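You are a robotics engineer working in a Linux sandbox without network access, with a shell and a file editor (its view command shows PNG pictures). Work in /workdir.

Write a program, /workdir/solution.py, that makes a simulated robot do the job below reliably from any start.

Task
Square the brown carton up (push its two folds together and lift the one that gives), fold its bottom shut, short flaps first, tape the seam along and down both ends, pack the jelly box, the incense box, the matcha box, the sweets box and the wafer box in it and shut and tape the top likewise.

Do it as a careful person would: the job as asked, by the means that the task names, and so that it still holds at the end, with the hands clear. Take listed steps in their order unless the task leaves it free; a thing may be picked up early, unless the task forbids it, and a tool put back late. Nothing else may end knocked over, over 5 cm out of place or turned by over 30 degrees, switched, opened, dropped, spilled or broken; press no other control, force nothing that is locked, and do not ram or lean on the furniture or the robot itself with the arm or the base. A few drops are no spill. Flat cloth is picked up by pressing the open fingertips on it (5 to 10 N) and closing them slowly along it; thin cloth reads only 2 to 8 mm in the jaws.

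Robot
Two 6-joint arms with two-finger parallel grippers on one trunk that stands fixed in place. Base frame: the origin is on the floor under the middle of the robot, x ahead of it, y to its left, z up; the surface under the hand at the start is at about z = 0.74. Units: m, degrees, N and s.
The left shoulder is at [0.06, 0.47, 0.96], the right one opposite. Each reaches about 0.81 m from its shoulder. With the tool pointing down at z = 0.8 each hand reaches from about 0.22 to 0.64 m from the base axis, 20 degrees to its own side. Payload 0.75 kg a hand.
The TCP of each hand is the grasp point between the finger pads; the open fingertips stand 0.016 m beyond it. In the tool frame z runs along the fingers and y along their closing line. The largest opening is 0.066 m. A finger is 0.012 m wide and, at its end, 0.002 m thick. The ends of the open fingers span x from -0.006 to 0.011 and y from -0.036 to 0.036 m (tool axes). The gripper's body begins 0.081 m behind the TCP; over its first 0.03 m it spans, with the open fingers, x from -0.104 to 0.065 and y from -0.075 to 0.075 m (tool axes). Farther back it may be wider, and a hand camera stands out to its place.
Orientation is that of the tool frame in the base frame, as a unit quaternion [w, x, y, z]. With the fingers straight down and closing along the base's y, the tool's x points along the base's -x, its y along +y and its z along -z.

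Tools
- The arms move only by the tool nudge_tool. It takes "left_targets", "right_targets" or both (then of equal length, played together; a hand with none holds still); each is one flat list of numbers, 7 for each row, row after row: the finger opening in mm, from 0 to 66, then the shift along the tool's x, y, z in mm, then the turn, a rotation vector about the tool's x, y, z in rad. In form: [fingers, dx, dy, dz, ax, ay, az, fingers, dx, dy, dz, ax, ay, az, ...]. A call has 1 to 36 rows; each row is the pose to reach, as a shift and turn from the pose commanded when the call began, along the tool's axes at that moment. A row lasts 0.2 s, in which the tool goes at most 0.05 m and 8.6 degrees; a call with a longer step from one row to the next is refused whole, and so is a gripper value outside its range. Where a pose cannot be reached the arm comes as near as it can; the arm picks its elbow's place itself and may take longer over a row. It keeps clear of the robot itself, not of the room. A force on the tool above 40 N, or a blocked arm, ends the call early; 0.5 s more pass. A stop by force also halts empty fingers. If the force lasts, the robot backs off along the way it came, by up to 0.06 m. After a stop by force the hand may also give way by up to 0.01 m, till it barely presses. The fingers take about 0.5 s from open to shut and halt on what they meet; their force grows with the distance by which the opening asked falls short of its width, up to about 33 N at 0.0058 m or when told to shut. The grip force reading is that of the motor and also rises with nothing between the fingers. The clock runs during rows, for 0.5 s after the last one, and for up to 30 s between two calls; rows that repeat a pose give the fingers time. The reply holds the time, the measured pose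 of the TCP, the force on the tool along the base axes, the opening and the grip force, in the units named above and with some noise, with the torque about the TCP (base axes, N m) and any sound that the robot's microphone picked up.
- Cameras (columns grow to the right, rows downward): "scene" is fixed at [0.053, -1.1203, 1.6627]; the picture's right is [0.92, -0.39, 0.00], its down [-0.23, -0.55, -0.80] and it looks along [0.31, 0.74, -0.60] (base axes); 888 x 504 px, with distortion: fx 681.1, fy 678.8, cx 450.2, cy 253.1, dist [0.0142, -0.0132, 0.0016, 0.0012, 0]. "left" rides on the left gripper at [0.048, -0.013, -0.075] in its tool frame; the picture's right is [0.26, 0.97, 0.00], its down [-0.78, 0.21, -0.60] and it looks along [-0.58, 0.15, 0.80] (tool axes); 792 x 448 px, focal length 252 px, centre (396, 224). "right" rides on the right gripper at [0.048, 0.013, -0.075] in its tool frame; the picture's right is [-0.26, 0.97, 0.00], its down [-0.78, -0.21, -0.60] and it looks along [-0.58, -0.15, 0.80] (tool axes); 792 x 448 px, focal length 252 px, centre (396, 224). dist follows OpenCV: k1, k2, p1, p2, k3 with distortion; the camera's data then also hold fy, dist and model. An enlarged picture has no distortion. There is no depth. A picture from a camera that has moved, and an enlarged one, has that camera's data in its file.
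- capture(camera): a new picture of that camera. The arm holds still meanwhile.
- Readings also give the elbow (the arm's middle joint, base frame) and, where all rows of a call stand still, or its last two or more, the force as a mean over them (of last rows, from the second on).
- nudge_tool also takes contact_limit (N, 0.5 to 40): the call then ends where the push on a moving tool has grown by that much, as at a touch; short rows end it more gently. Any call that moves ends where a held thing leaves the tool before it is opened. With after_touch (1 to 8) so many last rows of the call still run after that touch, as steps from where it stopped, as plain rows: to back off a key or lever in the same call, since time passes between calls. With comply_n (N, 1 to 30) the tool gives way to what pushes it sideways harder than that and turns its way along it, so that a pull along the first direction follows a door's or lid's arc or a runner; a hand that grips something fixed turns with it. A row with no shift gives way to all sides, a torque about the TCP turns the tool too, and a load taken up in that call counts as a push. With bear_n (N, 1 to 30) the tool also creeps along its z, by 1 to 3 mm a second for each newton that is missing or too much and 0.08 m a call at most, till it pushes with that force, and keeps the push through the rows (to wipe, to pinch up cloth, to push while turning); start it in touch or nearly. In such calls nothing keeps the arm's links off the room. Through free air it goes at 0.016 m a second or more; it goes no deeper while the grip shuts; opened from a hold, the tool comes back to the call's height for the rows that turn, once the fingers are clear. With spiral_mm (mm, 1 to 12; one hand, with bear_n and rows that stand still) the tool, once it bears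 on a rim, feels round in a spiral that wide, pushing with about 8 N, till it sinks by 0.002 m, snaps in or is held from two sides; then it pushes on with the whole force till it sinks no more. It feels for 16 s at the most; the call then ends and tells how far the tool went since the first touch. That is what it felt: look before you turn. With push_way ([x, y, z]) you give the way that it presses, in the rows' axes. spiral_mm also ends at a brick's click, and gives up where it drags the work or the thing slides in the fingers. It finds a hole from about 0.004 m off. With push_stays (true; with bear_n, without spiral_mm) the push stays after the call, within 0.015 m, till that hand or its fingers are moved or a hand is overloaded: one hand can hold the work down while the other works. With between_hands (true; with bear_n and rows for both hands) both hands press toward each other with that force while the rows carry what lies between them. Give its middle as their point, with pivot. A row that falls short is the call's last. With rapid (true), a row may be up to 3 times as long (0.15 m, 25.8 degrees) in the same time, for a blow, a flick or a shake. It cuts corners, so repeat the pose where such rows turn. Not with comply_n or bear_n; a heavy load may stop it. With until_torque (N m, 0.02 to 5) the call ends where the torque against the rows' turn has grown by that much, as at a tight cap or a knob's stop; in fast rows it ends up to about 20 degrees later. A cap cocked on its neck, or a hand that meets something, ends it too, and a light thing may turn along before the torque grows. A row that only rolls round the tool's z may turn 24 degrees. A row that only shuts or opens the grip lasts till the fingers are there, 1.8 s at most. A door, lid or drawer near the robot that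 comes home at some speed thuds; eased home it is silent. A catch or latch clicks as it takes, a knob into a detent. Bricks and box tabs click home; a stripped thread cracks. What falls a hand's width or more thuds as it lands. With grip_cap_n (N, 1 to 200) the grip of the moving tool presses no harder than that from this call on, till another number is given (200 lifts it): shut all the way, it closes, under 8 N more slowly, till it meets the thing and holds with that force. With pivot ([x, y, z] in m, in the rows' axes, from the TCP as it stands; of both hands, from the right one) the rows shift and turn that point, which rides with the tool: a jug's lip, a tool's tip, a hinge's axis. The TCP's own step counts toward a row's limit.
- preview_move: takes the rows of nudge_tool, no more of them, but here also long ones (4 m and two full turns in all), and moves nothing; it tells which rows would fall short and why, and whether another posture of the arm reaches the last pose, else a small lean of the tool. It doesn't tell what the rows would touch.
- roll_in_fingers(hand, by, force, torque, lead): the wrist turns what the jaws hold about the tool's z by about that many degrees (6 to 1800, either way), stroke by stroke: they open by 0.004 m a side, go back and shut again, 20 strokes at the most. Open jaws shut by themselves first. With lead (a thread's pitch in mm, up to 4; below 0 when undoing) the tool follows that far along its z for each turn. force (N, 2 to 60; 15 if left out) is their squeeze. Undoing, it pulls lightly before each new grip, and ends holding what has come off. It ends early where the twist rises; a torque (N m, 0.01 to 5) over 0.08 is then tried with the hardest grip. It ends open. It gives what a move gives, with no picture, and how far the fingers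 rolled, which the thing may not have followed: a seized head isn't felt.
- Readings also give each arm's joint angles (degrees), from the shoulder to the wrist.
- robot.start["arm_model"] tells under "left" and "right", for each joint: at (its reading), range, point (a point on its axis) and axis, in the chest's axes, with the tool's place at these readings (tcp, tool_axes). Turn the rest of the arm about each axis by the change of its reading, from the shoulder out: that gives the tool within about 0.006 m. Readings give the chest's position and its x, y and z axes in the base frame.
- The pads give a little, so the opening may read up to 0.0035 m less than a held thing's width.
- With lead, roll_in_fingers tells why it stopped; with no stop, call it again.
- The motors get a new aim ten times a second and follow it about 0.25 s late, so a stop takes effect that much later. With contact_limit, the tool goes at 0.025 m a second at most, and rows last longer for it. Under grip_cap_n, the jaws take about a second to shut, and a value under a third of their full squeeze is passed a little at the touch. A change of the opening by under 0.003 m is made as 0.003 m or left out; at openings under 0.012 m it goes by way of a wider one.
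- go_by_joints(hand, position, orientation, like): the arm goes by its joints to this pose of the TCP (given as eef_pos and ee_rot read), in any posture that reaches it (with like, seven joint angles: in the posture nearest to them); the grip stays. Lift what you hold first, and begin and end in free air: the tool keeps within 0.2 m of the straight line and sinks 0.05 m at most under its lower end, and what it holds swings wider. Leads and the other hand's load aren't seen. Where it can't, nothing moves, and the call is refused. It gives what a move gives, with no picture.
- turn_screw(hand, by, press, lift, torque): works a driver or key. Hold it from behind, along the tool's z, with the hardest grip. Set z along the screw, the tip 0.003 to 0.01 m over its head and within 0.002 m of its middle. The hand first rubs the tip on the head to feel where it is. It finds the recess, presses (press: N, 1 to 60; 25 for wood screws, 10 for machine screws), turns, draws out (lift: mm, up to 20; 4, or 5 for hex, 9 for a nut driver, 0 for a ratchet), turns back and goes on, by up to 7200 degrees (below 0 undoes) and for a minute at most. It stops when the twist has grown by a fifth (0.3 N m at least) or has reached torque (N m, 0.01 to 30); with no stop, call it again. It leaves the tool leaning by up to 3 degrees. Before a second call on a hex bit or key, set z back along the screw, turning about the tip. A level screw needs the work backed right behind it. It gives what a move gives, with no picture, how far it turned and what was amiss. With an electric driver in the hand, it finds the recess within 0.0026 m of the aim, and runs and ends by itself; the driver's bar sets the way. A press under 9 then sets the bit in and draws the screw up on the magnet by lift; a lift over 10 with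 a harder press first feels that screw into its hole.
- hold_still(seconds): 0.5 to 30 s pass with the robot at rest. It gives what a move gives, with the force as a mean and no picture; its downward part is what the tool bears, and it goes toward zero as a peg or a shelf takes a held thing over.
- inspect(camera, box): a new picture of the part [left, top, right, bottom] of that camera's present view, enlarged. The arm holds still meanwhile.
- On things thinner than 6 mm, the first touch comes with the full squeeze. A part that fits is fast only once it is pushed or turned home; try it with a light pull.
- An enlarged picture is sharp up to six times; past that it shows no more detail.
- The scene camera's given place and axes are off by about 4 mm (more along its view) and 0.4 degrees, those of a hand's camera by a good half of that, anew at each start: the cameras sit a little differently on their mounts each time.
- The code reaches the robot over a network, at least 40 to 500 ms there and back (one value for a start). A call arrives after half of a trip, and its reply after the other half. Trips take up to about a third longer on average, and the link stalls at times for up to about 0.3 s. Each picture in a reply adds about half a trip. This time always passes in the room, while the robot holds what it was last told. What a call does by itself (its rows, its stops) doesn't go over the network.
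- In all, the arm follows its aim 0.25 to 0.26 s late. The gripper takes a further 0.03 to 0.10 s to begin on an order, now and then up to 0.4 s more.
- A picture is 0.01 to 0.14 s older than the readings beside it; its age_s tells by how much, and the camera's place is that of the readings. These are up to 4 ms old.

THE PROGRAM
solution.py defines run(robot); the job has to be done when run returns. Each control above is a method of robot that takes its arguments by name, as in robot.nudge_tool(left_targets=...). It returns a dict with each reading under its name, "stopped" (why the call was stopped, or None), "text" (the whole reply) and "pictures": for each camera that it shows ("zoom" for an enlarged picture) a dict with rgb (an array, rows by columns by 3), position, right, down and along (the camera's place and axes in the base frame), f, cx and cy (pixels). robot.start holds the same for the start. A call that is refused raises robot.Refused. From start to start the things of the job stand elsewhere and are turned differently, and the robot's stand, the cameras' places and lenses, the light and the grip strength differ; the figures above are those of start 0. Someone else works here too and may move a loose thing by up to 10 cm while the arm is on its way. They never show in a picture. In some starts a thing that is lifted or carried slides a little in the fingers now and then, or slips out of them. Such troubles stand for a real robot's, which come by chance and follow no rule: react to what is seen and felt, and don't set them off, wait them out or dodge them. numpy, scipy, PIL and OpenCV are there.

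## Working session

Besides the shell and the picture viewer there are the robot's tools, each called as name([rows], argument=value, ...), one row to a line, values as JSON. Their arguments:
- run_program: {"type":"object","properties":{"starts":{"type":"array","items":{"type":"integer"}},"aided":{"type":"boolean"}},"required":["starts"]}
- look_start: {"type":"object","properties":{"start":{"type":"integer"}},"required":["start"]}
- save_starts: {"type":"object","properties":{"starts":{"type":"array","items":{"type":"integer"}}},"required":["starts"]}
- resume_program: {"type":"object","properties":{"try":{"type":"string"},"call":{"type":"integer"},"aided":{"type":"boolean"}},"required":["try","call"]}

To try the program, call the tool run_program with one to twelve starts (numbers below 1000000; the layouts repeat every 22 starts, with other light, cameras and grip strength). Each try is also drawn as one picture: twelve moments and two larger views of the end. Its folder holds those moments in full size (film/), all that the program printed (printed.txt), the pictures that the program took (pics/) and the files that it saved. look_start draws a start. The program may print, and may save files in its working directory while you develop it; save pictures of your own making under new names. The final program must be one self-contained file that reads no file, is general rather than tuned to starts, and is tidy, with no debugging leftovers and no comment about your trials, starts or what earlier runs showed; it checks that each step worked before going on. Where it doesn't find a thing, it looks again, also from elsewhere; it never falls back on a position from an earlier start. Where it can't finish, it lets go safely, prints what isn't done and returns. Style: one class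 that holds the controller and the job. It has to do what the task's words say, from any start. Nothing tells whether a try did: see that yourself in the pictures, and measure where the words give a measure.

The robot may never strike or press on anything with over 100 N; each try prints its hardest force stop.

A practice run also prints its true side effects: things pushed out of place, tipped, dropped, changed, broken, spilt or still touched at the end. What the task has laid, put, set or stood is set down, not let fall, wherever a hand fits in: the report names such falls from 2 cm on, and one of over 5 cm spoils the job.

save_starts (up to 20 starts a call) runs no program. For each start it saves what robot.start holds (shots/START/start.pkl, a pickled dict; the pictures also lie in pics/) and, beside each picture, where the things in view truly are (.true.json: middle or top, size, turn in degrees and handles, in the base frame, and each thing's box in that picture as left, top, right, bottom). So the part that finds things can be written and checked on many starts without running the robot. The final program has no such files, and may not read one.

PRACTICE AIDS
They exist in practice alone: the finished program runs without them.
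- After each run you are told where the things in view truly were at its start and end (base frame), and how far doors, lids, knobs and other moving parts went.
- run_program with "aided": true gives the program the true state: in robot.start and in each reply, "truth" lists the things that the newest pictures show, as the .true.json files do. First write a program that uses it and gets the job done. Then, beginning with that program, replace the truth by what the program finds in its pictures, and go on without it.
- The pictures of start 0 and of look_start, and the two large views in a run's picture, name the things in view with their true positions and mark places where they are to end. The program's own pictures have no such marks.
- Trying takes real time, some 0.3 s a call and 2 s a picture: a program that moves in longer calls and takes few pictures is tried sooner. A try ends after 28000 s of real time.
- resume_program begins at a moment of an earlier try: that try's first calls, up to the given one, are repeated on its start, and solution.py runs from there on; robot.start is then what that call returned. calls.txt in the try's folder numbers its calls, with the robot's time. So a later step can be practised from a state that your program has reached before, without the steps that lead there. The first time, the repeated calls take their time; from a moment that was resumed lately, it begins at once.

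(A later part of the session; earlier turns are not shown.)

```bash
cd /workdir && cat src/a_vision.py src/b_control.py
```

```text
# ---------------------------------------------------------------- pictures

# Hue and warmth against the table, and how far each may be off.
COLOURS = {'carton': (0.095, 0.02, 0.055, 0.25), 'label': (0.11, -0.37, 0.15, 0.2),
           'jelly': (1.0, -0.25, 0.33, 0.3), 'incense': (0.23, -1.1, 0.3, 0.42),
           'matcha': (-0.68, -0.35, 0.33, 0.3), 'sweets': (0.56, -0.16, 0.2, 0.25),
           'wafer': (-0.43, 0.7, 0.22, 0.33), 'red': (0.95, 0.65, 0.4, 0.38),
           'tape': (-0.12, 0.67, 0.17, 0.3)}


def camera_frame(shot):
    return pose(shot['position'], np.array([shot['right'], shot['down'], shot['along']]).T)


def pixels(view, local):
    """Where points, given in the camera's frame, fall in the picture."""
    flat = local[..., :2] / np.maximum(local[..., 2:], 1e-3)
    if view.dist is not None:
        squared = np.minimum((flat * flat).sum(-1, keepdims=True), 1.5)
        flat = flat * (1 + view.dist[0] * squared + view.dist[1] * squared ** 2)
    return flat * view.focal + view.centre


def project(view, points):
    return pixels(view, apply(inverse(view.pose), points))


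def sample(image, places):
    """The image's values at these pixel places, not a number outside of it."""
    flat = places.reshape(-1, 2).astype(np.float32) - 0.5
    grid = np.resize(flat, (len(flat) // 1000 + 1, 1000, 2))
    values = cv2.remap(image, grid, None, cv2.INTER_LINEAR, borderValue=(math.nan,) * 4)
    return values.reshape((-1,) + image.shape[2:])[:len(flat)].reshape(
        places.shape[:-1] + image.shape[2:])


def develop(view, hulls):
    """Add the picture's logarithm and its tint (hue, warmth), blanked where hulls cover it."""
    mask = np.zeros(view.rgb.shape[:2], np.uint8)
    for hull in hulls:
        local = apply(inverse(view.pose), hull)
        local = local[local[:, 2] > 0.008]
        if len(local) > 2:
            corners = np.clip(pixels(view, local), -5000, 5000).astype(np.int32)
            cv2.fillConvexPoly(mask, cv2.convexHull(corners), 1)
    view.log = np.log(view.rgb.astype(np.float32) + 6)
    view.log[cv2.dilate(mask, np.ones((9, 9), np.uint8)) > 0] = math.nan
    view.tint = cv2.GaussianBlur(view.log, (0, 0), 1.0) @ np.float32([[1, 1], [-1.9, 0], [0.9, -1]])
    return view


def table_tints(view, shape):
    """The tints of the places on the table that the shape leaves in view."""
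    spots = lattice((TABLE * 1000, 300, 620, -750, 250), (0,) * 5, (20, 60, 1))
    tints = sample(view.tint, project(view, spots[~hidden(view.pose[:3, 3], spots, shape)]))
    return tints[np.isfinite(tints[:, 0])]


def commonest(tints):
    """The table's tint, which has the lowest hue of all that is large among these."""
    return np.median(tints[np.abs(tints[:, 0] - np.percentile(tints[:, 0], 30)) < 0.04], axis=0)


def likeness(tints, colours):
    """How well each tint, taken against the table's, goes with a row from COLOURS."""
    return np.exp(-0.5 * (((tints - colours[..., :2]) / colours[..., 2:]) ** 2).sum(-1) ** 2)


@functools.lru_cache(None)
def rim(size, round_):
    """Rows of a point on the rim of a face, the way out of the face there and its normal."""
    half, rows = np.divide(size, 2), []
    if round_:
        return np.array([(heading(angle) * half + Z * half, heading(angle), Z)
                         for angle in range(0, 360, 10)])
    for a, b, c in itertools.permutations(range(3)):
        if min(size[b], size[c]) > 0.01:
            normal, out, along = np.eye(3)[[a, b, c]]
            spots = np.linspace(0.004 - half[c], half[c] - 0.004, int(size[c] / 0.008) + 1)
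            rows += [((i * normal + k * out) * half + along * spot, k * out, i * normal)
                     for i in (1, -1) for k in (1, -1) for spot in spots]
    return np.array(rows)


def rims(shape):
    """The rim points of all the parts, with their ways out and their normals."""
    rows = [rim(tuple(np.round(p.size, 4)), p.round) @ p.pose[:3, :3].T for p in shape]
    points = np.concatenate([row[:, 0] + p.pose[:3, 3] for row, p in zip(rows, shape)])
    rows = np.concatenate(rows)
    return points, rows[:, 1], rows[:, 2]


def hidden(eyes, points, shape):
    """Which of the points a part of the shape hides from the eye."""
    covered = np.zeros(len(points), bool)
    for p in shape:
        back, half = inverse(p.pose), np.multiply(p.size, (0.37, 0.37, 0.5) if p.round else 0.5)
        start = apply(back, eyes)
        ray = apply(back, points) - start + 1e-12
        a, b = (-half - start) / ray, (half - start) / ray
        near, far = np.minimum(a, b).max(1), np.maximum(a, b).min(1)
        covered |= (near < far) & (near < 1) & (far > 0)
    return covered


def seen_rims(view, shape, others):
    """The numbers of the rim points that show as an edge in the view."""
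    points, outs, normals = rims(shape)
    eye = view.pose[:3, 3]
    sight = eye - points
    chosen = np.flatnonzero((sight * normals).sum(1) > 0.2 * np.linalg.norm(sight, axis=1))
    points, outs, normals = points[chosen], outs[chosen], normals[chosen]
    beyond = points + 0.002 * outs - 0.0015 * normals
    return chosen[~hidden(eye, points - 0.001 * outs + 0.0005 * normals, shape + others)
                  & ~hidden(beyond + 1e-5, beyond, shape)]


def colour_scores(view, shape, others, motions, margin):
    """For each motion of the shape, how well the picture has its colours and only inside of it."""
    chosen = seen_rims(view, shape, others)
    chosen = chosen[::len(chosen) // 160 + 1]
    points, outs, _ = (rows[chosen] for rows in rims(shape))
    colours = np.concatenate([[COLOURS[p.colour]] * len(rims([p])[0]) for p in shape])[chosen]
    eye, outside = view.pose[:3, 3], points + margin * outs
    free = ~hidden(eye, 3 * outside - 2 * eye, shape)
    points = np.r_[points - min(margin, 0.007) * outs, outside[free]].astype(np.float32)
    colours = np.r_[colours, colours[free]].astype(np.float32)
    signs = np.r_[np.ones(len(free)), -np.ones(free.sum())] / max(len(free), 1)
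    scores = []
    for some in np.array_split((inverse(view.pose) @ motions).astype(np.float32),
                               len(motions) // 1000 + 1):
        local = points @ some[:, :3, :3].transpose(0, 2, 1) + some[:, None, :3, 3]
        like = likeness(sample(view.tint, pixels(view, local)) - view.table, colours)
        scores.append(np.nan_to_num(like - 0.3 * (signs > 0)) @ signs)
    return np.concatenate(scores)


def search(model, guess, reach, step, views, others=()):
    """The best colour score on a grid of x, y and yaw, the first three of the model's values."""
    xs, ys, yaws = (guess[k] + step[k] * np.arange(-(reach[k] // step[k]), reach[k] // step[k] + 1)
                    for k in range(3))
    places = np.array(list(itertools.product(xs, ys)))
    motions = np.tile(np.eye(4), (len(places), 1, 1))
    motions[:, :2, 3] = places - guess[:2]
    best = (-1, guess)
    for yaw in yaws:
        shape = model(vec(*guess[:2], yaw, *guess[3:]))
        scores = sum(colour_scores(view, shape, list(others), motions, max(0.004, 0.7 * step[0]))
                     for view in views)
        if scores.max() > best[0]:
            best = (scores.max(), vec(*places[scores.argmax()], yaw, *guess[3:]))
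    return best


def match_edges(view, shape, others, window):
    """For the rim points in view, the first clear edge that a path out of the face crosses."""
    chosen = seen_rims(view, shape, others)
    points, outs, normals = (rows[chosen] for rows in rims(shape))
    places = project(view, points)
    along = project(view, points + 1e-3 * np.cross(normals, outs)) - places
    along /= np.linalg.norm(along, axis=1, keepdims=True) + 1e-9
    across = along[:, ::-1] * (1, -1)
    across *= np.sign(((project(view, points + 1e-3 * outs) - places) * across).sum(1))[:, None]
    scale = view.focal[0] / norm(shape[0].pose[:3, 3] - view.pose[:3, 3])
    half = max(window * scale, 2.0) + 1
    track = np.arange(-half, half + 0.01, 0.5)
    line = places[:, None] + across[:, None] * track[:, None]
    profile = sum(sample(view.log, line + k * along[:, None]) for k in (-1.5, 0, 1.5)) / 3
    clear = np.isfinite(profile).all((1, 2))
    slope = 2 * np.linalg.norm(
        gaussian_filter1d(np.nan_to_num(profile), 1.0, axis=1, order=1, mode='nearest'), axis=2)
    before, here, after = slope[:, :-2], slope[:, 1:-1], slope[:, 2:]
    peaks = (here > before) & (here >= after) & (here > np.maximum(0.05, 0.3 * slope.max(1))[:, None])
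    found = np.flatnonzero(clear & peaks.any(1))
    at = found, peaks[found].argmax(1)
    step = track[at[1] + 1] + 0.25 * (before - after)[at] / (before - 2 * here + after)[at]
    return SimpleNamespace(view=view, chosen=chosen[found], across=across[found], scale=scale,
                           places=places[found] + across[found] * step[:, None], tried=clear.sum())


def misses(match, points):
    return ((project(match.view, points[match.chosen]) - match.places) * match.across).sum(1)


def fit(model, guess, spread, views, others=(), windows=(0.008, 0.005, 0.003, 0.002)):
    """Fit the shape model(values) to the edges in the views, from a guess with this spread.

    Gives the values, their information matrix, and how many rim points were looked at and
    what share of these lie on an edge.
    """
    guess, spread = np.array(guess, float), np.array(spread, float)
    scaled = np.zeros(len(guess))
    for window in windows:
        shape = model(guess + scaled * spread)
        matches = [match_edges(view, shape, list(others), window) for view in views]

        def residuals(trial):
            points = rims(model(guess + trial * spread))[0]
            return np.concatenate([misses(m, points) / max(window * m.scale / 5, 0.6)
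                                   for m in matches] + [trial])
        solution = least_squares(residuals, scaled, loss='cauchy', max_nfev=12)
        scaled = solution.x
    tried, good = sum(m.tried for m in matches), (np.abs(solution.fun[:-len(guess)]) < 2).sum()
    return SimpleNamespace(values=guess + scaled * spread, tried=tried, share=good / max(tried, 1),
                           information=solution.jac.T @ solution.jac / np.outer(spread, spread))


def locate(model, guess, reach, views, others=(), step=0.012):
    """Search by colour, coarsely and finely, and then fit the edges."""
    turn = math.degrees(step / norm(vec(*envelope(np.eye(4), model(0 * guess)).size[:2]))) * 2
    _, guess = search(model, guess, reach, (step, step, turn), views, others)
    score, guess = search(model, guess, (step, step, turn), (0.003, 0.003, turn / 4), views, others)
    found = fit(model, guess, (0.004, 0.004, 4), views, others, (0.005, 0.003, 0.002))
    found.score = score
    return found


class Packer:
    """The controller of both arms and their cameras, and the job."""

    def __init__(self, robot):
        self.robot = robot
        self.reply = robot.start
        self.random = np.random.default_rng(0)
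        self.things, self.boxes = {}, {}
        self.scene_error = np.eye(4)
        self.tints = {camera: np.zeros((0, 2)) for camera in HANDS + ('scene',)}
        self.arms = {}
        for hand in HANDS:
            joints, camera = self.read_joints(hand), robot.start['pictures'][hand]
            self.arms[hand] = SimpleNamespace(
                joints=joints, rub=np.zeros(6), command=self.read_tool(hand), exact=False,
                opening=WIDE, load=[], errors=np.zeros(18),
                mount=inverse(self.read_tool(hand)) @ camera_frame(camera))

    # ------------------------------------------------------------ readings and kinematics

    def read_joints(self, hand):
        return np.delete(vec(*self.reply[hand + '_joint angles']), 2)

    def read_tool(self, hand):
        rotation = Rotation.from_quat(np.roll(self.reply[hand + '_ee_rot'], -1)).as_matrix()
        return pose(self.reply[hand + '_eef_pos'], rotation)

    def read_opening(self, hand):
        return self.reply[hand + '_opening']

    @staticmethod
    def base_error(hand, errors):
        return pose(SHOULDER[hand] + errors[9:12], spin(errors[6:9])) @ pose(-SHOULDER[hand])

    def true_tool(self, hand, joints, errors=None):
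        """Where the tool truly is when the joints read like this."""
        errors = self.arms[hand].errors if errors is None else errors
        return self.base_error(hand, errors) @ links(hand, joints + errors[:6])[2]

    def aim(self, hand):
        return self.true_tool(hand, self.arms[hand].joints)

    def tool(self, hand):
        joints = self.read_joints(hand)
        return self.true_tool(hand, joints) @ inverse(links(hand, joints)[2]) @ self.read_tool(hand)

    def postures(self, hand, tool):
        errors = self.arms[hand].errors
        return [joints - errors[:6]
                for joints in solve(hand, inverse(self.base_error(hand, errors)) @ tool)]

    def trace(self, hand, joints, poses):
        """The postures that follow the poses from this one on, or None where there is a break."""
        path, least = [], min(slack(hand, joints) - 0.5, 0)
        for tool in poses:
            options = self.postures(hand, tool)
            if not options:
                return None
            nearest = min(options, key=lambda option: np.abs(option - joints).max())
            if np.abs(nearest - joints).max() > 70 or slack(hand, nearest) < least:
                return None
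            joints = nearest
            path.append(joints)
        return path

    def entry(self, hand, way):
        """The slack along a way of poses and the posture in which it is best begun."""
        options = []
        for joints in self.postures(hand, way[0]):
            path = self.trace(hand, joints, filled(way))
            if path:
                least = min(min(slack(hand, q), abs(q[4])) for q in path)
                travel = np.abs(joints - self.arms[hand].joints).max()
                options.append((min(least, 12) - travel / 60, least, joints))
        return max(options, key=lambda option: option[0])[1:] if options else (-1, None)

    # ------------------------------------------------------------ motion

    def call(self, control, **arguments):
        try:
            reply = getattr(self.robot, control)(**arguments)
        except self.robot.Refused as refusal:
            raise RuntimeError(f'{control} was refused: {refusal}') from refusal
        if 'left_eef_pos' in reply:
            self.reply = reply
        return reply

    def wait(self, seconds):
        self.call('hold_still', seconds=seconds)

    @staticmethod
    def command_for(hand, joints, rub):
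        """The posture to ask for, so that the soft joints come to rest in the given one."""
        return joints - sag(hand, joints) + rub * JOINT_FRICTION

    def lose_track(self, hand):
        """After a stop the robot holds the measured pose instead of the one asked for."""
        arm = self.arms[hand]
        arm.joints, arm.command, arm.exact = self.read_joints(hand), self.read_tool(hand), False
< truncated lines 319-327 >
...ix(command[:3, :3]).as_quat(),
                                              1).tolist(),
                          like=np.insert(asked, 2, 0).tolist())
        if reply['stopped']:
            self.lose_track(hand)
            raise RuntimeError(f'the {hand} arm was stopped: {reply["stopped"]}')
        arm.joints, arm.rub, arm.command, arm.exact = joints, rub, command, True

    def play(self, paths, **options):
        """Run through equally long lists of postures, a row of 0.2 s for each."""
        last = {hand: (self.arms[hand].joints, self.arms[hand].command) for hand in paths}
        rubs = {hand: self.arms[hand].rub for hand in paths}
        begin, rows = {hand: last[hand][1] for hand in paths}, []
        for postures in zip(*paths.values()):
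            commands = {}
            for hand, joints in zip(paths, postures):
                rubs[hand] = np.clip(rubs[hand] + (joints - last[hand][0]) / 0.15, -1, 1)
                commands[hand] = links(hand, self.command_for(hand, joints, rubs[hand]))[2]
            count = max(steps(last[hand][1], commands[hand], 0.048, 8.3) for hand in paths)
            rows += zip(*(between(last[hand][1], commands[hand], count) for hand in paths))
            last = {hand: (joints, commands[hand]) for hand, joints in zip(paths, postures)}
        for first in range(0, len(rows), 36):
            targets = {}
            for hand, poses in zip(paths, zip(*rows[first:first + 36])):
                targets[hand + '_targets'] = [
                    float(value) for shift, turn in (offset(begin[hand], tool) for tool in poses)
                    for value in (self.arms[hand].opening * 1000, *shift * 1000, *np.radians(turn))]
                begin[hand] = poses[-1]
            reply = self.call('nudge_tool', **targets, **options)
            if reply['stopped'] or 'out of reach' in reply['text']:
                for hand in paths:
                    self.lose_track(hand)
                raise RuntimeError(f'a move was cut short: {reply["stopped"] or "out of reach"}')
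        for hand in paths:
            arm = self.arms[hand]
            (arm.joints, arm.command), arm.rub = last[hand], rubs[hand]

    def follow(self, ways, speed=0.12, turn=30, hold=0):
        """Move the hands together in straight lines through their lists of poses."""
        ways = {hand: [self.aim(hand)] + list(way) for hand, way in ways.items()}
        counts = np.max([[steps(a, b, speed * 0.2, turn * 0.2) for a, b in zip(way, way[1:])]
                         for way in ways.values()], axis=0)
        paths = {}
        for hand, way in ways.items():
            poses = [tool for a, b, count in zip(way, way[1:], counts)
                     for tool in between(a, b, count)]
            path = self.trace(hand, self.arms[hand].joints, poses)
            if path is None:
                raise RuntimeError(f'the {hand} hand cannot reach {way[-1][:3, 3].round(3)}')
            paths[hand] = path + path[-1:] * hold
        self.play(paths)

    def move(self, hand, *way, **options):
        self.follow({hand: way}, **options)

    def shift(self, hand, by, **options):
        self.move(hand, shifted(self.aim(hand), by), **options)

    def grip(self, hand, opening, **options):
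        self.arms[hand].opening = opening
        self.play({hand: [self.arms[hand].joints] * 3}, **options)
        return self.read_opening(hand)

    # ------------------------------------------------------------ ways through free air

    def hulls(self, hand, joints, opening):
        upper, fore, _ = links(hand, joints)
        tool = self.true_tool(hand, joints)
        return ([apply(upper, UPPER_ARM_HULL), apply(fore, FOREARM_HULL)]
                + [apply(tool, hull) for hull in hand_hulls(hand, round(opening, 3))])

    def arm_points(self, hand, joints, opening=None):
        arm = self.arms[hand]
        load = placed(self.true_tool(hand, joints), arm.load)
        return np.concatenate(self.hulls(hand, joints, arm.opening if opening is None else opening)
                              + [outline_points([p], 4) for p in load])

    def obstacles(self, *ignored):
        return [p for name, shape in self.things.items() if name not in ignored for p in shape]

    def room_for(self, hand, opening=None, ignored=(), alone=False):
        """A function that tells how much room the arm has in a posture."""
        other = cKDTree(self.arm_points(OTHER[hand], HOME if alone else self.arms[OTHER[hand]].joints))
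        obstacles = self.obstacles(*ignored)

        def room(joints):
            points = self.arm_points(hand, joints, opening)
            return min(points[:, 2].min() - TABLE, distance(points, obstacles),
                       other.query(points, distance_upper_bound=0.1)[0].min() - 0.025,
                       slack(hand, joints) / 250)
        return room

    def is_open(self, hand, way, opening, ignored=(), least=0.002):
        """Whether the hand can follow the way with room to spare, once the other is at home."""
        if not all(self.postures(hand, tool) for tool in way):
            return False
        spare, joints = self.entry(hand, way)
        room = self.room_for(hand, opening, ignored, alone=True)
        return spare > 1 and all(room(q) >= least
                                 for q in reversed(self.trace(hand, joints, filled(way))))

    def joint_line(self, hand, a, b):
        """Postures from a to b, close enough for one row each."""
        count = math.ceil(max(np.abs(b - a)[3:].max() / 8, np.abs(b - a)[:3].sum() / 6, 1))
        return list(np.linspace(a, b, count + 1)[1:])

    def route(self, hand, goal):
        """The corners of a short way to the goal posture that touches nothing."""
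        start, room = self.arms[hand].joints, self.room_for(hand)
        ends = [(self.true_tool(hand, joints), room(joints)) for joints in (start, goal)]

        def is_free(joints):
            place = self.true_tool(hand, joints)[:3, 3]
            return room(joints) >= min(0.02, *(has - 0.003 + 0.15 * norm(place - tool[:3, 3])
                                               for tool, has in ends))

        nodes = [start, goal]
        for joints, (tool, _) in zip((start, goal), ends):
            inward = unit((SHOULDER[hand] - tool[:3, 3]) * (1, 1, 0))
            for by in (0.06 * Z, 0.14 * Z, 0.1 * Z + 0.08 * inward, 0.22 * Z + 0.15 * inward,
                       -0.08 * tool[:3, 2]):
                nodes += self.trace(hand, joints, [shifted(tool, by)]) or []
            nodes += [np.r_[joints[0], HOME[1:3], joints[3:]], np.r_[HOME[:3], joints[3:]]]
        nodes += [start + (goal - start) * self.random.uniform()
                  + self.random.normal((0, -20, 0, 0, 0, 0), 20) for _ in range(25)]
        nodes[2:] = [joints for joints in nodes[2:] if abs(joints[4]) > 12]
        queue, reached = [(0.0, 0.0, (0,))], set()
        weights = vec(1, 1, 1, 0.5, 0.6, 0.3)
        while queue:
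            _, cost, trail = heapq.heappop(queue)
            here = nodes[trail[-1]]
            if trail[-1] in reached or len(trail) > 1 and not all(
                    map(is_free, reversed(self.joint_line(hand, nodes[trail[-2]], here)))):
                continue
            if trail[-1] == 1:
                return [nodes[k] for k in trail]
            reached.add(trail[-1])
            for k in set(range(len(nodes))) - reached:
                further = cost + norm((nodes[k] - here) * weights) + 5
                heapq.heappush(queue, (further + norm((goal - nodes[k]) * weights), further,
                                       trail + (k,)))
        raise RuntimeError(f'there is no free way for the {hand} arm')

    def travel(self, hand, goal, opening=None):
        """Go through free air to a posture, by another way if the robot balks at the first."""
        arm = self.arms[hand]
        arm.opening = arm.opening if opening is None else opening
        for last in (False, False, True):
            try:
                return self.run_route(hand, self.route(hand, goal))
            except RuntimeError:
                if last or self.reply['stopped']:
                    raise
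        return None

    def run_route(self, hand, corners):
        """Follow the corners by rows, but by the joints where the wrist is straight."""
        arm, path = self.arms[hand], []
        straight = abs(arm.joints[4]) < 9
        for a, b in zip(corners, corners[1:]):
            for joints in self.joint_line(hand, a, b):
                if abs(joints[4]) < 9 and path:
                    self.play({hand: path})
                    path = []
                if abs(joints[4]) < 9:
                    straight = True
                elif straight:
                    self.jump(hand, joints)
                    straight = False
                else:
                    path.append(joints)
        if path:
            self.play({hand: path + corners[-1:]})
        if straight or np.abs(self.read_joints(hand) - corners[-1]).max() > 8:
            self.jump(hand, corners[-1])
        elif not arm.exact:
            with contextlib.suppress(RuntimeError):
                self.jump(hand, corners[-1])
        if not arm.load and abs(self.read_opening(hand) - arm.opening) > 0.004:
            self.grip(hand, arm.opening)

    def enter(self, ways, opening=None):
        """Bring each hand to the first pose of its way, in a posture that can follow the way."""
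        postures = {hand: self.entry(hand, way)[1] for hand, way in ways.items()}
        for hand, joints in postures.items():
            if joints is None:
                raise RuntimeError(f'the way from {ways[hand][0][:3, 3].round(3)} is out of '
                                   f'reach for the {hand} hand')
        for hand, joints in postures.items():
            self.travel(hand, joints, opening)

    def go_home(self, *hands, posture=HOME):
        for hand in hands:
            if np.abs(self.arms[hand].joints - posture).max() > 1:
                self.travel(hand, posture)

    def withdraw(self, hand):
        """Take a hand back and up, away from what it may touch."""
        tool = self.aim(hand)
        back, inward = -tool[:3, 2], unit((SHOULDER[hand] - tool[:3, 3]) * (1, 1, 0))
        for by in (0.08 * unit(back + Z), 0.08 * unit(back + Z + inward), 0.05 * Z, 0.04 * back):
            if self.trace(hand, self.arms[hand].joints, between(tool, shifted(tool, by), 4)):
                return self.shift(hand, by, speed=0.08)
        return None

    def recover(self, trouble):
        """Set down what is held, let go and take both hands away from the work."""
        print('Trouble:', trouble)
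        for hand in HANDS:
            arm = self.arms[hand]
            with contextlib.suppress(RuntimeError):
                if arm.load and self.read_opening(hand) > 0.002 + min(arm.load[0].size) / 2:
                    lowest = outline_points(placed(self.aim(hand), arm.load))[:, 2].min()
                    self.shift(hand, min(TABLE - lowest, 0) * Z, speed=0.05)
            arm.load = []
            with contextlib.suppress(RuntimeError):
                self.grip(hand, min(self.read_opening(hand) + 0.016, WIDE), grip_cap_n=200)
                if self.room_for(hand)(arm.joints) < 0.015:
                    self.withdraw(hand)

    # ------------------------------------------------------------ cameras

    def true_camera(self, hand, joints, given, errors=None):
        """Where a hand's camera truly is, from the place that the robot gives for it."""
        errors = self.arms[hand].errors if errors is None else errors
        return (self.true_tool(hand, joints, errors) @ inverse(links(hand, joints)[2]) @ given
                @ pose(errors[15:], spin(errors[12:15])))

    def picture(self, camera):
        """A new picture, with the camera's true place and the arms masked out."""
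        shot = self.call('capture', camera=camera)['pictures'][camera]
        view = SimpleNamespace(
            name=camera, given=camera_frame(shot), pose=camera_frame(shot), rgb=shot['rgb'],
            focal=vec(shot['f'], shot.get('fy', shot['f'])), centre=vec(shot['cx'], shot['cy']),
            dist=shot.get('dist'))
        if camera in HANDS:
            view.joints = self.read_joints(camera)
            view.pose = self.true_camera(camera, view.joints, view.given)
        else:
            view.pose = self.scene_error @ view.given
        hulls = []
        for hand in HANDS:
            pieces = self.hulls(hand, self.read_joints(hand), max(self.read_opening(hand), 0))
            hulls += pieces[:6] if hand == camera else pieces
        develop(view, hulls)
        if len(self.tints[camera]) < 4000:
            self.tints[camera] = np.r_[self.tints[camera], table_tints(view, self.obstacles('room'))]
        view.table = commonest(self.tints[camera])
        return view

    def viewpoints(self, hand, target, way, pitch, reach, spread=1.0, count=60):
        """Free postures in which the camera looks at the target, each with its distance from
        the wish to look toward the bearing way, down by pitch and from so far away."""
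        mount, room, found = self.arms[hand].mount, self.room_for(hand), []
        sight = axes(vec(0, -0.48, 1), X)
        for _ in range(count * 30):
            miss = self.random.normal(0, spread, 3)
            down = np.clip(pitch + 8 * miss[1], 30, 89)
            ray = heading(way + 15 * miss[0]) * cos(down) - Z * sin(down)
            eye = target - ray * reach * (1 + 0.07 * miss[2])
            camera = pose(eye, axes(ray, heading(self.random.uniform(0, 360))) @ sight.T)
            found += [(norm(miss), joints) for joints in self.postures(hand, camera @ inverse(mount))
                      if abs(joints[4]) > 15 and slack(hand, joints) > 6 and room(joints) > 0.024]
            if len(found) >= count:
                break
        return found

    def look(self, hand, target, way, pitch, reach, spread=1.0):
        """Take a picture of the target with a hand's camera."""
        arm = self.arms[hand]
        options = (self.viewpoints(hand, target, way, pitch, reach, spread)
                   or self.viewpoints(hand, target, way, pitch, reach * 1.3, 3.0))
        if not options:
            raise RuntimeError(f'the {hand} hand finds no place from which to look')
        _, joints = min(options, key=lambda o: o[0] / spread + np.abs(o[1] - arm.joints).max() / 60)
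        self.travel(hand, joints, None if arm.load else WIDE)
        return self.picture(hand)

    def overviews(self, *targets):
        """Pictures of the table from ever other places, each hand at home before the next."""
        self.go_home(*HANDS, posture=ASIDE)
        yield self.picture('scene')
        for target in targets:
            for hand in sorted(HANDS, key=lambda hand: norm(target - SHOULDER[hand])):
                self.go_home(OTHER[hand])
                yield self.look(hand, target, bearing(target - SHOULDER[hand]), 60, 0.45, 1.5)
```

```bash
cd /workdir && sed -n 84,108p src/b_control.py; cat src/c_calibrate.py src/e_boxes.py
```

```text
        except self.robot.Refused as refusal:
            raise RuntimeError(f'{control} was refused: {refusal}') from refusal
        if 'left_eef_pos' in reply:
            self.reply = reply
        return reply

    def wait(self, seconds):
        self.call('hold_still', seconds=seconds)

    @staticmethod
    def command_for(hand, joints, rub):
        """The posture to ask for, so that the soft joints come to rest in the given one."""
        return joints - sag(hand, joints) + rub * JOINT_FRICTION

    def lose_track(self, hand):
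        """After a stop the robot holds the measured pose instead of the one asked for."""
        arm = self.arms[hand]
        arm.joints, arm.command, arm.exact = self.read_joints(hand), self.read_tool(hand), False

    def jump(self, hand, joints):
        """Go to a posture by the joints, which also ties the commanded pose down again."""
        arm = self.arms[hand]
        rub = np.clip(arm.rub + (joints - arm.joints) / 0.15, -1, 1)
        asked = self.command_for(hand, joints, rub)
        command = links(hand, asked)[2]

    # ------------------------------------------------------------ calibration

    def find_flat(self, views):
        """Where on the table the views show the flat carton, or None."""
        _, rough = search(lying_carton, vec(0.45, -0.2, 0), (0.2, 0.4, 90), (0.016, 0.016, 7), views)
        turned = vec(*rough[:2] + WIDTH * heading(rough[2])[:2], rough[2] + 180)
        options = []
        for guess in (rough, turned):
            score, guess = search(lying_carton, guess, (0.024, 0.024, 8), (0.004, 0.004, 1.5), views)
            found = fit(lying_carton, guess, (0.01, 0.01, 3), views, windows=(0.008, 0.005))
            options.append((found.share * found.tried, score, found.values))
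        _, score, values = max(options, key=lambda option: option[0])
        return vec(*values[:2], wrap(values[2])) if score > 0.2 else None

    @staticmethod
    def sight_flat(view, flat, rough):
        """The turn about the camera and the shift by which the flat carton seems to be moved."""
        shape, eye = lying_carton(flat), view.pose[:3, 3]

        def motion(values):
            return pose(eye + values[3:], spin(values[:3])) @ pose(-eye)
        guess = np.zeros(6)
        if rough:
            tilts = np.arange(-9, 9.1, 1.0)
            turns = [np.r_[view.pose[:3, :3] @ turn, 0, 0, 0]
                     for turn in itertools.product(tilts, tilts, tilts[1::2])]
            guess = turns[colour_scores(view, shape, [], np.array(list(map(motion, turns))),
                                        0.007).argmax()]
        return fit(lambda values: placed(motion(values), shape), guess, (3,) * 3 + (0.02,) * 3, [view],
                   windows=(0.012, 0.008, 0.005, 0.004, 0.003) if rough else (0.005, 0.004, 0.003))

    def adjust(self, sightings, flats):
        """Fit the errors of both arms, and the carton's places, to the sightings of it."""
        spread = np.r_[np.tile(np.repeat((1, 3, 0.5, 0.005, 0.25, 0.0022), 3), 2),
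                       np.tile((0.03, 0.03, 3), len(flats))]
        middle = np.r_[np.zeros(36), np.ravel(flats)]
        floor = np.diag(np.repeat((0.08, 0.0005), 3) ** 2)
        weights = [np.linalg.cholesky(np.linalg.inv(2 * np.linalg.inv(found.information) + floor)).T
                   for _, found in sightings]

        def residuals(scaled):
            values, result = middle + scaled * spread, []
            for (view, found), weight in zip(sightings, weights):
                errors = values[:36].reshape(2, 18)[HANDS.index(view.name)]
                motion = (view.pose @ inverse(self.true_camera(view.name, view.joints, view.given, errors))
                          @ level(*values[36:].reshape(-1, 3)[view.round])
                          @ inverse(level(*flats[view.round])))
                eye = view.pose[:3, 3]
                miss = weight @ (np.r_[spin_of(motion[:3, :3]), apply(motion, eye) - eye] - found.values)
                result.append(miss / (1 + miss @ miss / 25) ** 0.25)
            return np.concatenate(result + [scaled])
        solution = least_squares(residuals, np.zeros(len(middle)), max_nfev=15)
        values = middle + solution.x * spread
        for hand, errors in zip(HANDS, values[:36].reshape(2, 18)):
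            self.arms[hand].errors = errors
        return list(values[36:].reshape(-1, 3))

    def calibrate(self, flat, count):
        """Learn the arms' errors from so many more views of the flat carton, which lies near flat."""
        self.note_lying(vec(*flat[:3], FLAT))
        self.flats.append(flat[:3])
        self.gauge += self.gauge_views(count)
        for rough in (len(self.flats) == 1, False, False):
            sightings = []
            for view in self.gauge:
                view.pose = self.true_camera(view.name, view.joints, view.given)
                found = self.sight_flat(view, self.flats[view.round], rough)
                if found.tried > 60 and found.share > 0.6:
                    sightings.append((view, found))
            self.flats = self.adjust(sightings, self.flats)
        for hand in HANDS:
            if sum(view.name == hand and view.round == len(self.flats) - 1
                   for view, _ in sightings) < count / 2:
                raise RuntimeError(f'the {hand} camera did not see the flat carton often enough')
        self.note_lying(vec(*self.flats[-1], FLAT))

    def gauge_views(self, count):
        """So many pictures of the flat carton from each hand, in postures that differ much."""
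        target, views = lying(*self.flats[-1], FLAT)[:3, 3], []
        for hand in HANDS:
            self.go_home(OTHER[hand])
            options = self.viewpoints(hand, target, bearing(target - SHOULDER[hand]), 58, 0.38, 2.5, 140)
            options = [joints for _, joints in sorted(options, key=lambda option: option[0])[:80]]
            chosen = options[:1]
            while 0 < len(chosen) < count:
                chosen.append(max(options, key=lambda q: min(norm((q - p) * (2, 2, 2, 1, 1.5, 0.5))
                                                             for p in chosen)))
            while chosen:
                ways = [np.abs(joints - self.arms[hand].joints).max() for joints in chosen]
                self.travel(hand, chosen.pop(int(np.argmin(ways))), WIDE)
                views.append(self.picture(hand))
                views[-1].round = len(self.flats) - 1
        for view in views:
            view.table = commonest(self.tints[view.name])
        return views

    def survey(self):
        """Find the flat carton, learn the arms' errors on it, and find the card and the gun."""
        self.things = {'room': [part(level(0.5, -0.2, 0), (0.6, 1.4, 0.16)),
                                part(level(0.81, -0.25, 0), (0.36, 1.0, 0.54))]}
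        for view in self.overviews(vec(0.45, -0.3, TABLE), vec(0.45, -0.1, TABLE)):
            flat = self.find_flat([view])
            if flat is not None:
                break
        else:
            raise RuntimeError('the flat carton was not found')
        self.flats, self.gauge = [], []
        self.calibrate(flat, 9)
        if view.name == 'scene':
            self.scene_error = level(*self.flats[0]) @ inverse(level(*flat)) @ self.scene_error
        card = search(standing_card, vec(0.72, -0.25, 0), (0.12, 0.33, 18), (0.015, 0.03, 6), self.gauge)[1]
        score, card = search(standing_card, card, (0.015, 0.03, 6), (0.005, 0.006, 2), self.gauge)
        if score > 0.5:
            self.things['card'] = standing_card(card)
        self.find_gun()
        self.find_boxes(*BOXES)
        del self.things['room']

    def spot_gun(self, views, reach, turn, least=0.35):
        """Note where the views show the gun near its last place, and tell whether they do."""
        guess = vec(*self.gun_home[:2, 3], bearing(self.gun_home[:, 0]))
        found = locate(lying_gun, guess, (reach, reach, turn), views)
        if found.score < least * len(views) or found.share < 0.55:
            return False
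        self.gun_home = level(*found.values, TABLE + GUN_HEIGHT)
        self.things['gun'] = placed(self.gun_home, GUN + GUN_NOSE)
        return True

    def find_gun(self):
        """Find where the gun lies, from afar and then from close by."""
        self.go_home('left')
        for spread in (0.6, 1.5, 2.5):
            self.gun_home = level(0.42, -0.62, 0)
            views = [self.look('right', vec(0.5, -0.62, TABLE), 0, 75, 0.42, spread)]
            if self.spot_gun(views, 0.25, 60, 0.3):
                views.append(self.look('right', apply(self.gun_home, 0.08 * X),
                                       bearing(self.gun_home[:, 0]), 80, 0.27, spread))
                if self.spot_gun(views, 0.024, 10):
                    return
        raise RuntimeError('the tape gun was not found')

    # ------------------------------------------------------------ the boxes on the table

    def note_box(self, name, size, values):
        self.boxes[name] = SimpleNamespace(size=size, values=values,
                                           frame=level(*values, TABLE + size[2] / 2))
        self.things[name] = [part(self.boxes[name].frame, size)]

    def spot_box(self, name, views, guess, reach):
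        """Note where the views show a box, flat or on its side, and tell whether they do."""
        length, width, height = BOXES[name]
        others, options = self.obstacles(name, 'room'), []
        for size in ((length, width, height), (length, height, width)):
            found = locate(functools.partial(lying_box, name, size), guess, reach, views, others)
            apart = distance(outline_points(lying_box(name, size, found.values), 3), others) > -0.008
            if found.score > 0.3 and found.tried > 25 and found.share > 0.55 and apart:
                options.append((found.share - 0.15 * (size[2] > size[1]), size, found.values))
                if found.share > 0.8:
                    break
        if options:
            self.note_box(name, *max(options, key=lambda option: option[0])[1:])
        return bool(options)

    def find_boxes(self, *names):
        """Search the table for these boxes, from one place after another."""
        missing = list(names)
        self.go_home(*HANDS, posture=ASIDE)
        for name in names:
            self.things.pop(name, None)
        targets = [vec(x, y, TABLE) for x, y in ((0.45, 0.08), (0.55, -0.1), (0.33, 0.1), (0.55, 0.2))]
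        for view in self.overviews(*targets):
            for name in tuple(missing):
                if self.spot_box(name, [view], vec(0.48, 0, 0), (0.28, 0.42, 90)):
                    missing.remove(name)
            if not missing:
                return
        raise RuntimeError(f'the {missing[0]} box was not found')

    def review_boxes(self, hand, name):
        """Look at a box and its neighbours from close by, and tell whether it was still there."""
        view, place = self.picture(hand), self.boxes[name].values
        for other, box in list(self.boxes.items()):
            if other != name and other in self.things and norm((box.values - place)[:2]) < 0.13:
                self.spot_box(other, [view], box.values, (0.012, 0.012, 0))
        there = self.spot_box(name, [view], place, (0.036, 0.036, 30))
        if not there:
            self.find_boxes(name)
        return there

    @staticmethod
    def box_grips():
        """Tool poses that take a box by its long sides, in its frame, the plainest first."""
        leans = sorted(itertools.product((0, 12, -12, 24, -24, 35, 45), (0, 5, -5)),
                       key=lambda lean: abs(lean[0]) + 6 * abs(lean[1]))
        return [tips_at(0.002 * Z, about_z(turn) @ spin(roll * X) @ leaning(X, tilt), 0.012)
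                for tilt, roll in leans for turn in (0, 180)]

    @staticmethod
    def box_way(tool):
        """The way to a tool pose at a box, from where the camera sees it well."""
        return [shifted(tool, 0.09 * unit(0.5 * Z - tool[:3, 2])), tool]

    def jaws_for(self, name):
        return min(self.boxes[name].size[1] + 0.016, WIDE)

    def can_hold(self, hand, name, values, grip):
        """Whether the hand can come to a box that lies at x, y, yaw and lift it."""
        tool = level(*values, self.boxes[name].frame[2, 3]) @ grip
        return self.is_open(hand, self.box_way(tool) + [shifted(tool, 0.07 * Z)],
                            self.jaws_for(name), (name,))

    def is_vacant(self, name, values):
        shape = lying_box(name, self.boxes[name].size, values)
        return distance(outline_points(shape, 5), self.obstacles(name)) > 0.01

    def plan_shift(self, name, hands, places):
        """A hand, a grip and one of the places, so that the box can be carried there."""
        for hand in hands:
            held = list(itertools.islice((grip for grip in self.box_grips() if self.can_hold(
                hand, name, self.boxes[name].values, grip)), 8))
            for grip, place, turn in itertools.product(held, places, (0, 180)):
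                if self.can_hold(hand, name, place + (0, 0, turn), grip):
                    return functools.partial(self.shift_box, name, hand, grip, place + (0, 0, turn))
        return None

    def plan_direct(self, name):
        return self.is_vacant(name, SLOTS[name]) and self.plan_shift(name, ['left'], [SLOTS[name]])

    def plan_relay(self, name):
        """Carry a box to a free place at which the left hand takes it from straight above."""
        if self.boxes[name].values[1] < 0.12 and not self.is_vacant(name, SLOTS[name]):
            return None
        stops = [vec(x, y, yaw) for x, y in ((0.35, 0.02), (0.39, 0.03), (0.32, -0.01), (0.33, 0.06),
                                             (0.42, 0.06), (0.38, 0.09), (0.46, 0.09))
                 for yaw in (-50, 55, 0, 90, 25, -25)]
        return self.plan_shift(name, HANDS, [
            stop for stop in stops if self.is_vacant(name, stop)
            and any(self.can_hold('left', name, stop, grip) for grip in self.box_grips()[:2])])

    def plan_tug(self, name):
        """Pinch a far box near its end, askew if need be, and pull it closer along the table."""
        box = self.boxes[name]
        for skew, (tilt, roll), hand, turn in itertools.product(
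                (0, 12, -12, 22, -22), ((35, 0), (45, 0), (52, 0), (35, 10), (35, -10), (45, 8), (45, -8)),
                HANDS, (0, 180)):
            grip = pose((0, 0, 0), about_z(turn)) @ tips_at(
                vec(0.016 - box.size[0] / 2, 0, 0.002), about_z(skew) @ spin(roll * X) @ leaning(-X, tilt), 0.012)
            inward = (SHOULDER[hand] - box.frame[:3, 3]) * (1, 1, 0)
            if norm(inward) > 0.6 and self.can_hold(hand, name, box.values, grip):
                pulls = [length * heading(bearing(inward) + aside)
                         for length in (0.09, 0.06, 0.03) for aside in (0, 30, -30, 55, -55)]
                pulls = [pull for pull in pulls if self.is_vacant(name, box.values + pull)
                         and self.can_hold(hand, name, box.values + pull, grip)]
                good = (pull for pull in pulls if any(self.can_hold(hand, name, box.values + pull, plain)
                                                      for plain in self.box_grips()))
                if pulls:
                    return functools.partial(self.tug_box, name, hand, grip, next(good, pulls[0]))
        return None

    def swept(self, name, way):
        """The places through which shut fingers push a box along their way."""
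        values, size = self.boxes[name].values.copy(), vec(*self.boxes[name].size)
        fingers = lattice((16, -3, 9, -2.5, 2.5), (-58, -29, 29, -33, 33), (2, 2, 30))
        for tool in way:
            for _ in range(2):
                points = apply(inverse(level(*values)) @ tool, fingers)
                points = points[points[:, 2] < size[2]]
                depths = size[:2] / 2 - np.abs(points[:, :2])
                k = depths.min(1).argmax()
                if depths[k].min() > 0:
                    push = np.eye(3)[depths[k].argmin()] * -np.sign(points[k])
                    lever, inertia = cross(points[k], push)[2], size[:2] @ size[:2] / 7
                    slide = depths[k].min() / (1 + lever ** 2 / inertia)
                    values += vec(*(about_z(values[2]) @ push * slide)[:2],
                                  math.degrees(slide * lever / inertia))
            yield values.copy()

    def plan_sweep(self, name):
        """Nudge a box from the side, so that it lies better for one of the hands."""
        def remoteness(values):
            return min(max(norm((values + 0.13 * end * heading(values[2]) - SHOULDER[hand])[:2]),
                           3 * norm((values - SHOULDER[hand])[:2]) - 1.54) + 0.015 * (hand == 'right')
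                       for hand in HANDS for end in (1, -1))

        box, others, options = self.boxes[name], self.obstacles(name), []
        for hand, side, (tilt, hook), deeper in itertools.product(
                HANDS, (1, -1), ((34, 0), (46, 0), (40, 20), (52, 20)), np.arange(-0.04, 0.035, 0.01)):
            out = bearing(box.frame[:3, 3] - SHOULDER[hand])
            middle = tips_at(vec(*box.values[:2], TABLE + 0.018) + deeper * heading(out),
                             leaning(-heading(out + side * hook), tilt))
            if not self.postures(hand, middle):
                continue
            way = [shifted(middle, along * heading(out + side * (90 + hook / 2)))
                   for along in np.arange(-0.09, 0.08, 0.003)]
            places = list(self.swept(name, way))
            first = max(0, sum((place == box.values).all() for place in places) - 5)
            for last in range(first + 8, len(way), 2):
                if distance(outline_points(lying_box(name, box.size, places[last]), 3), others) < 0.003:
                    break
                options.append((remoteness(places[last]) + 0.0003 * (last - first), hand, places[last],
                                [shifted(way[first], 0.06 * Z), way[first], way[last], way[last - 4],
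                                 shifted(way[last - 4], 0.06 * Z)]))
        for cost, hand, place, way in sorted(options, key=lambda option: option[0]):
            if cost < remoteness(box.values) and self.is_open(hand, way, 0, (name,)):
                return functools.partial(self.sweep_box, name, hand, way, place)
        return None

    def is_unmoved(self, hand, name):
        """Look at a box, and tell whether it lies where it was thought to."""
        before = self.boxes[name].frame
        self.look(hand, before[:3, 3], bearing(before[:3, 3] - SHOULDER[hand]), 50, 0.25, 0.6)
        return self.review_boxes(hand, name) and steps(before, self.boxes[name].frame, 0.007, 6) == 1

    def sweep_box(self, name, hand, way, place):
        self.go_home(OTHER[hand])
        if self.is_unmoved(hand, name):
            self.enter({hand: way}, 0)
            self.move(hand, *way[1:], speed=0.06)
            self.note_box(name, self.boxes[name].size, place)
            self.is_unmoved(hand, name)

    def take_box(self, hand, name, grip):
        """Grip a box unless it has moved. A steep hand looks at it on the way down."""
        self.go_home(OTHER[hand])
        steep, planned = grip[2, 2] < -cos(30), self.boxes[name].frame
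        if not steep and not self.is_unmoved(hand, name):
            return False
        way = self.box_way(self.boxes[name].frame @ grip)
        self.enter({hand: way + [shifted(way[-1], 0.07 * Z)]}, self.jaws_for(name))
        for station in (1, 3):
            if steep and not (self.review_boxes(hand, name)
                              and steps(planned, self.boxes[name].frame, 0.012, 9) == 1):
                return False
            self.move(hand, between(*self.box_way(self.boxes[name].frame @ grip), 4)[station],
                      speed=0.08, hold=1)
        self.grip(hand, 0, grip_cap_n=8)
        self.check_hold(hand, name)
        del self.things[name]
        self.arms[hand].load = [part(inverse(grip), self.boxes[name].size)]
        return True

    def check_hold(self, hand, name):
        if not -0.008 < self.read_opening(hand) - self.boxes[name].size[1] < 0.008:
            raise RuntimeError(f'the {name} box is not in the fingers')

    def leave_box(self, hand, name, place):
        self.arms[hand].load = []
        self.note_box(name, self.boxes[name].size, place)
        self.grip(hand, self.jaws_for(name), grip_cap_n=200)
        self.move(hand, self.box_way(self.aim(hand))[0])
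        if self.aim(hand)[2, 2] < -cos(30):
            self.review_boxes(hand, name)
        else:
            self.is_unmoved(hand, name)

    def shift_box(self, name, hand, grip, place):
        if self.take_box(hand, name, grip):
            tool = level(*place, self.boxes[name].frame[2, 3]) @ grip
            self.shift(hand, 0.07 * Z, speed=0.1)
            self.enter({hand: [shifted(tool, 0.07 * Z), tool, self.box_way(tool)[0]]})
            self.check_hold(hand, name)
            self.move(hand, tool, speed=0.07, hold=1)
            self.leave_box(hand, name, place)

    def tug_box(self, name, hand, grip, pull):
        if self.take_box(hand, name, grip):
            self.shift(hand, pull, speed=0.05)
            self.leave_box(hand, name, self.boxes[name].values + pull)

    def is_parked(self, name):
        miss = self.boxes[name].values - SLOTS[name]
        return abs(miss[0]) < 0.007 and abs(miss[1]) < 0.02 and abs(wrap(miss[2], 180)) < 8

    def clear_boxes(self):
        """Set the boxes side by side, out of the carton's way and within easy reach."""
        planners = self.plan_direct, self.plan_relay, self.plan_tug, self.plan_sweep
        failures = collections.Counter()
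        for _ in range(30):
            names = sorted((name for name in BOXES if not self.is_parked(name)),
                           key=lambda name: norm(self.boxes[name].frame[:3, 3] - SHOULDER['left']))
            if not names:
                return
            for choice in sorted(itertools.product(planners, names), key=lambda c: failures[c] // 2):
                step = choice[0](choice[1])
                if step:
                    break
            else:
                raise RuntimeError(f'the {names[0]} box cannot be reached')
            before = self.boxes[choice[1]].frame
            try:
                step()
            except RuntimeError as trouble:
                self.recover(trouble)
                self.find_boxes(*names)
            failures[choice] += steps(before, self.boxes[choice[1]].frame, 0.012, 9) == 1
        raise RuntimeError('the boxes could not be set aside')
```

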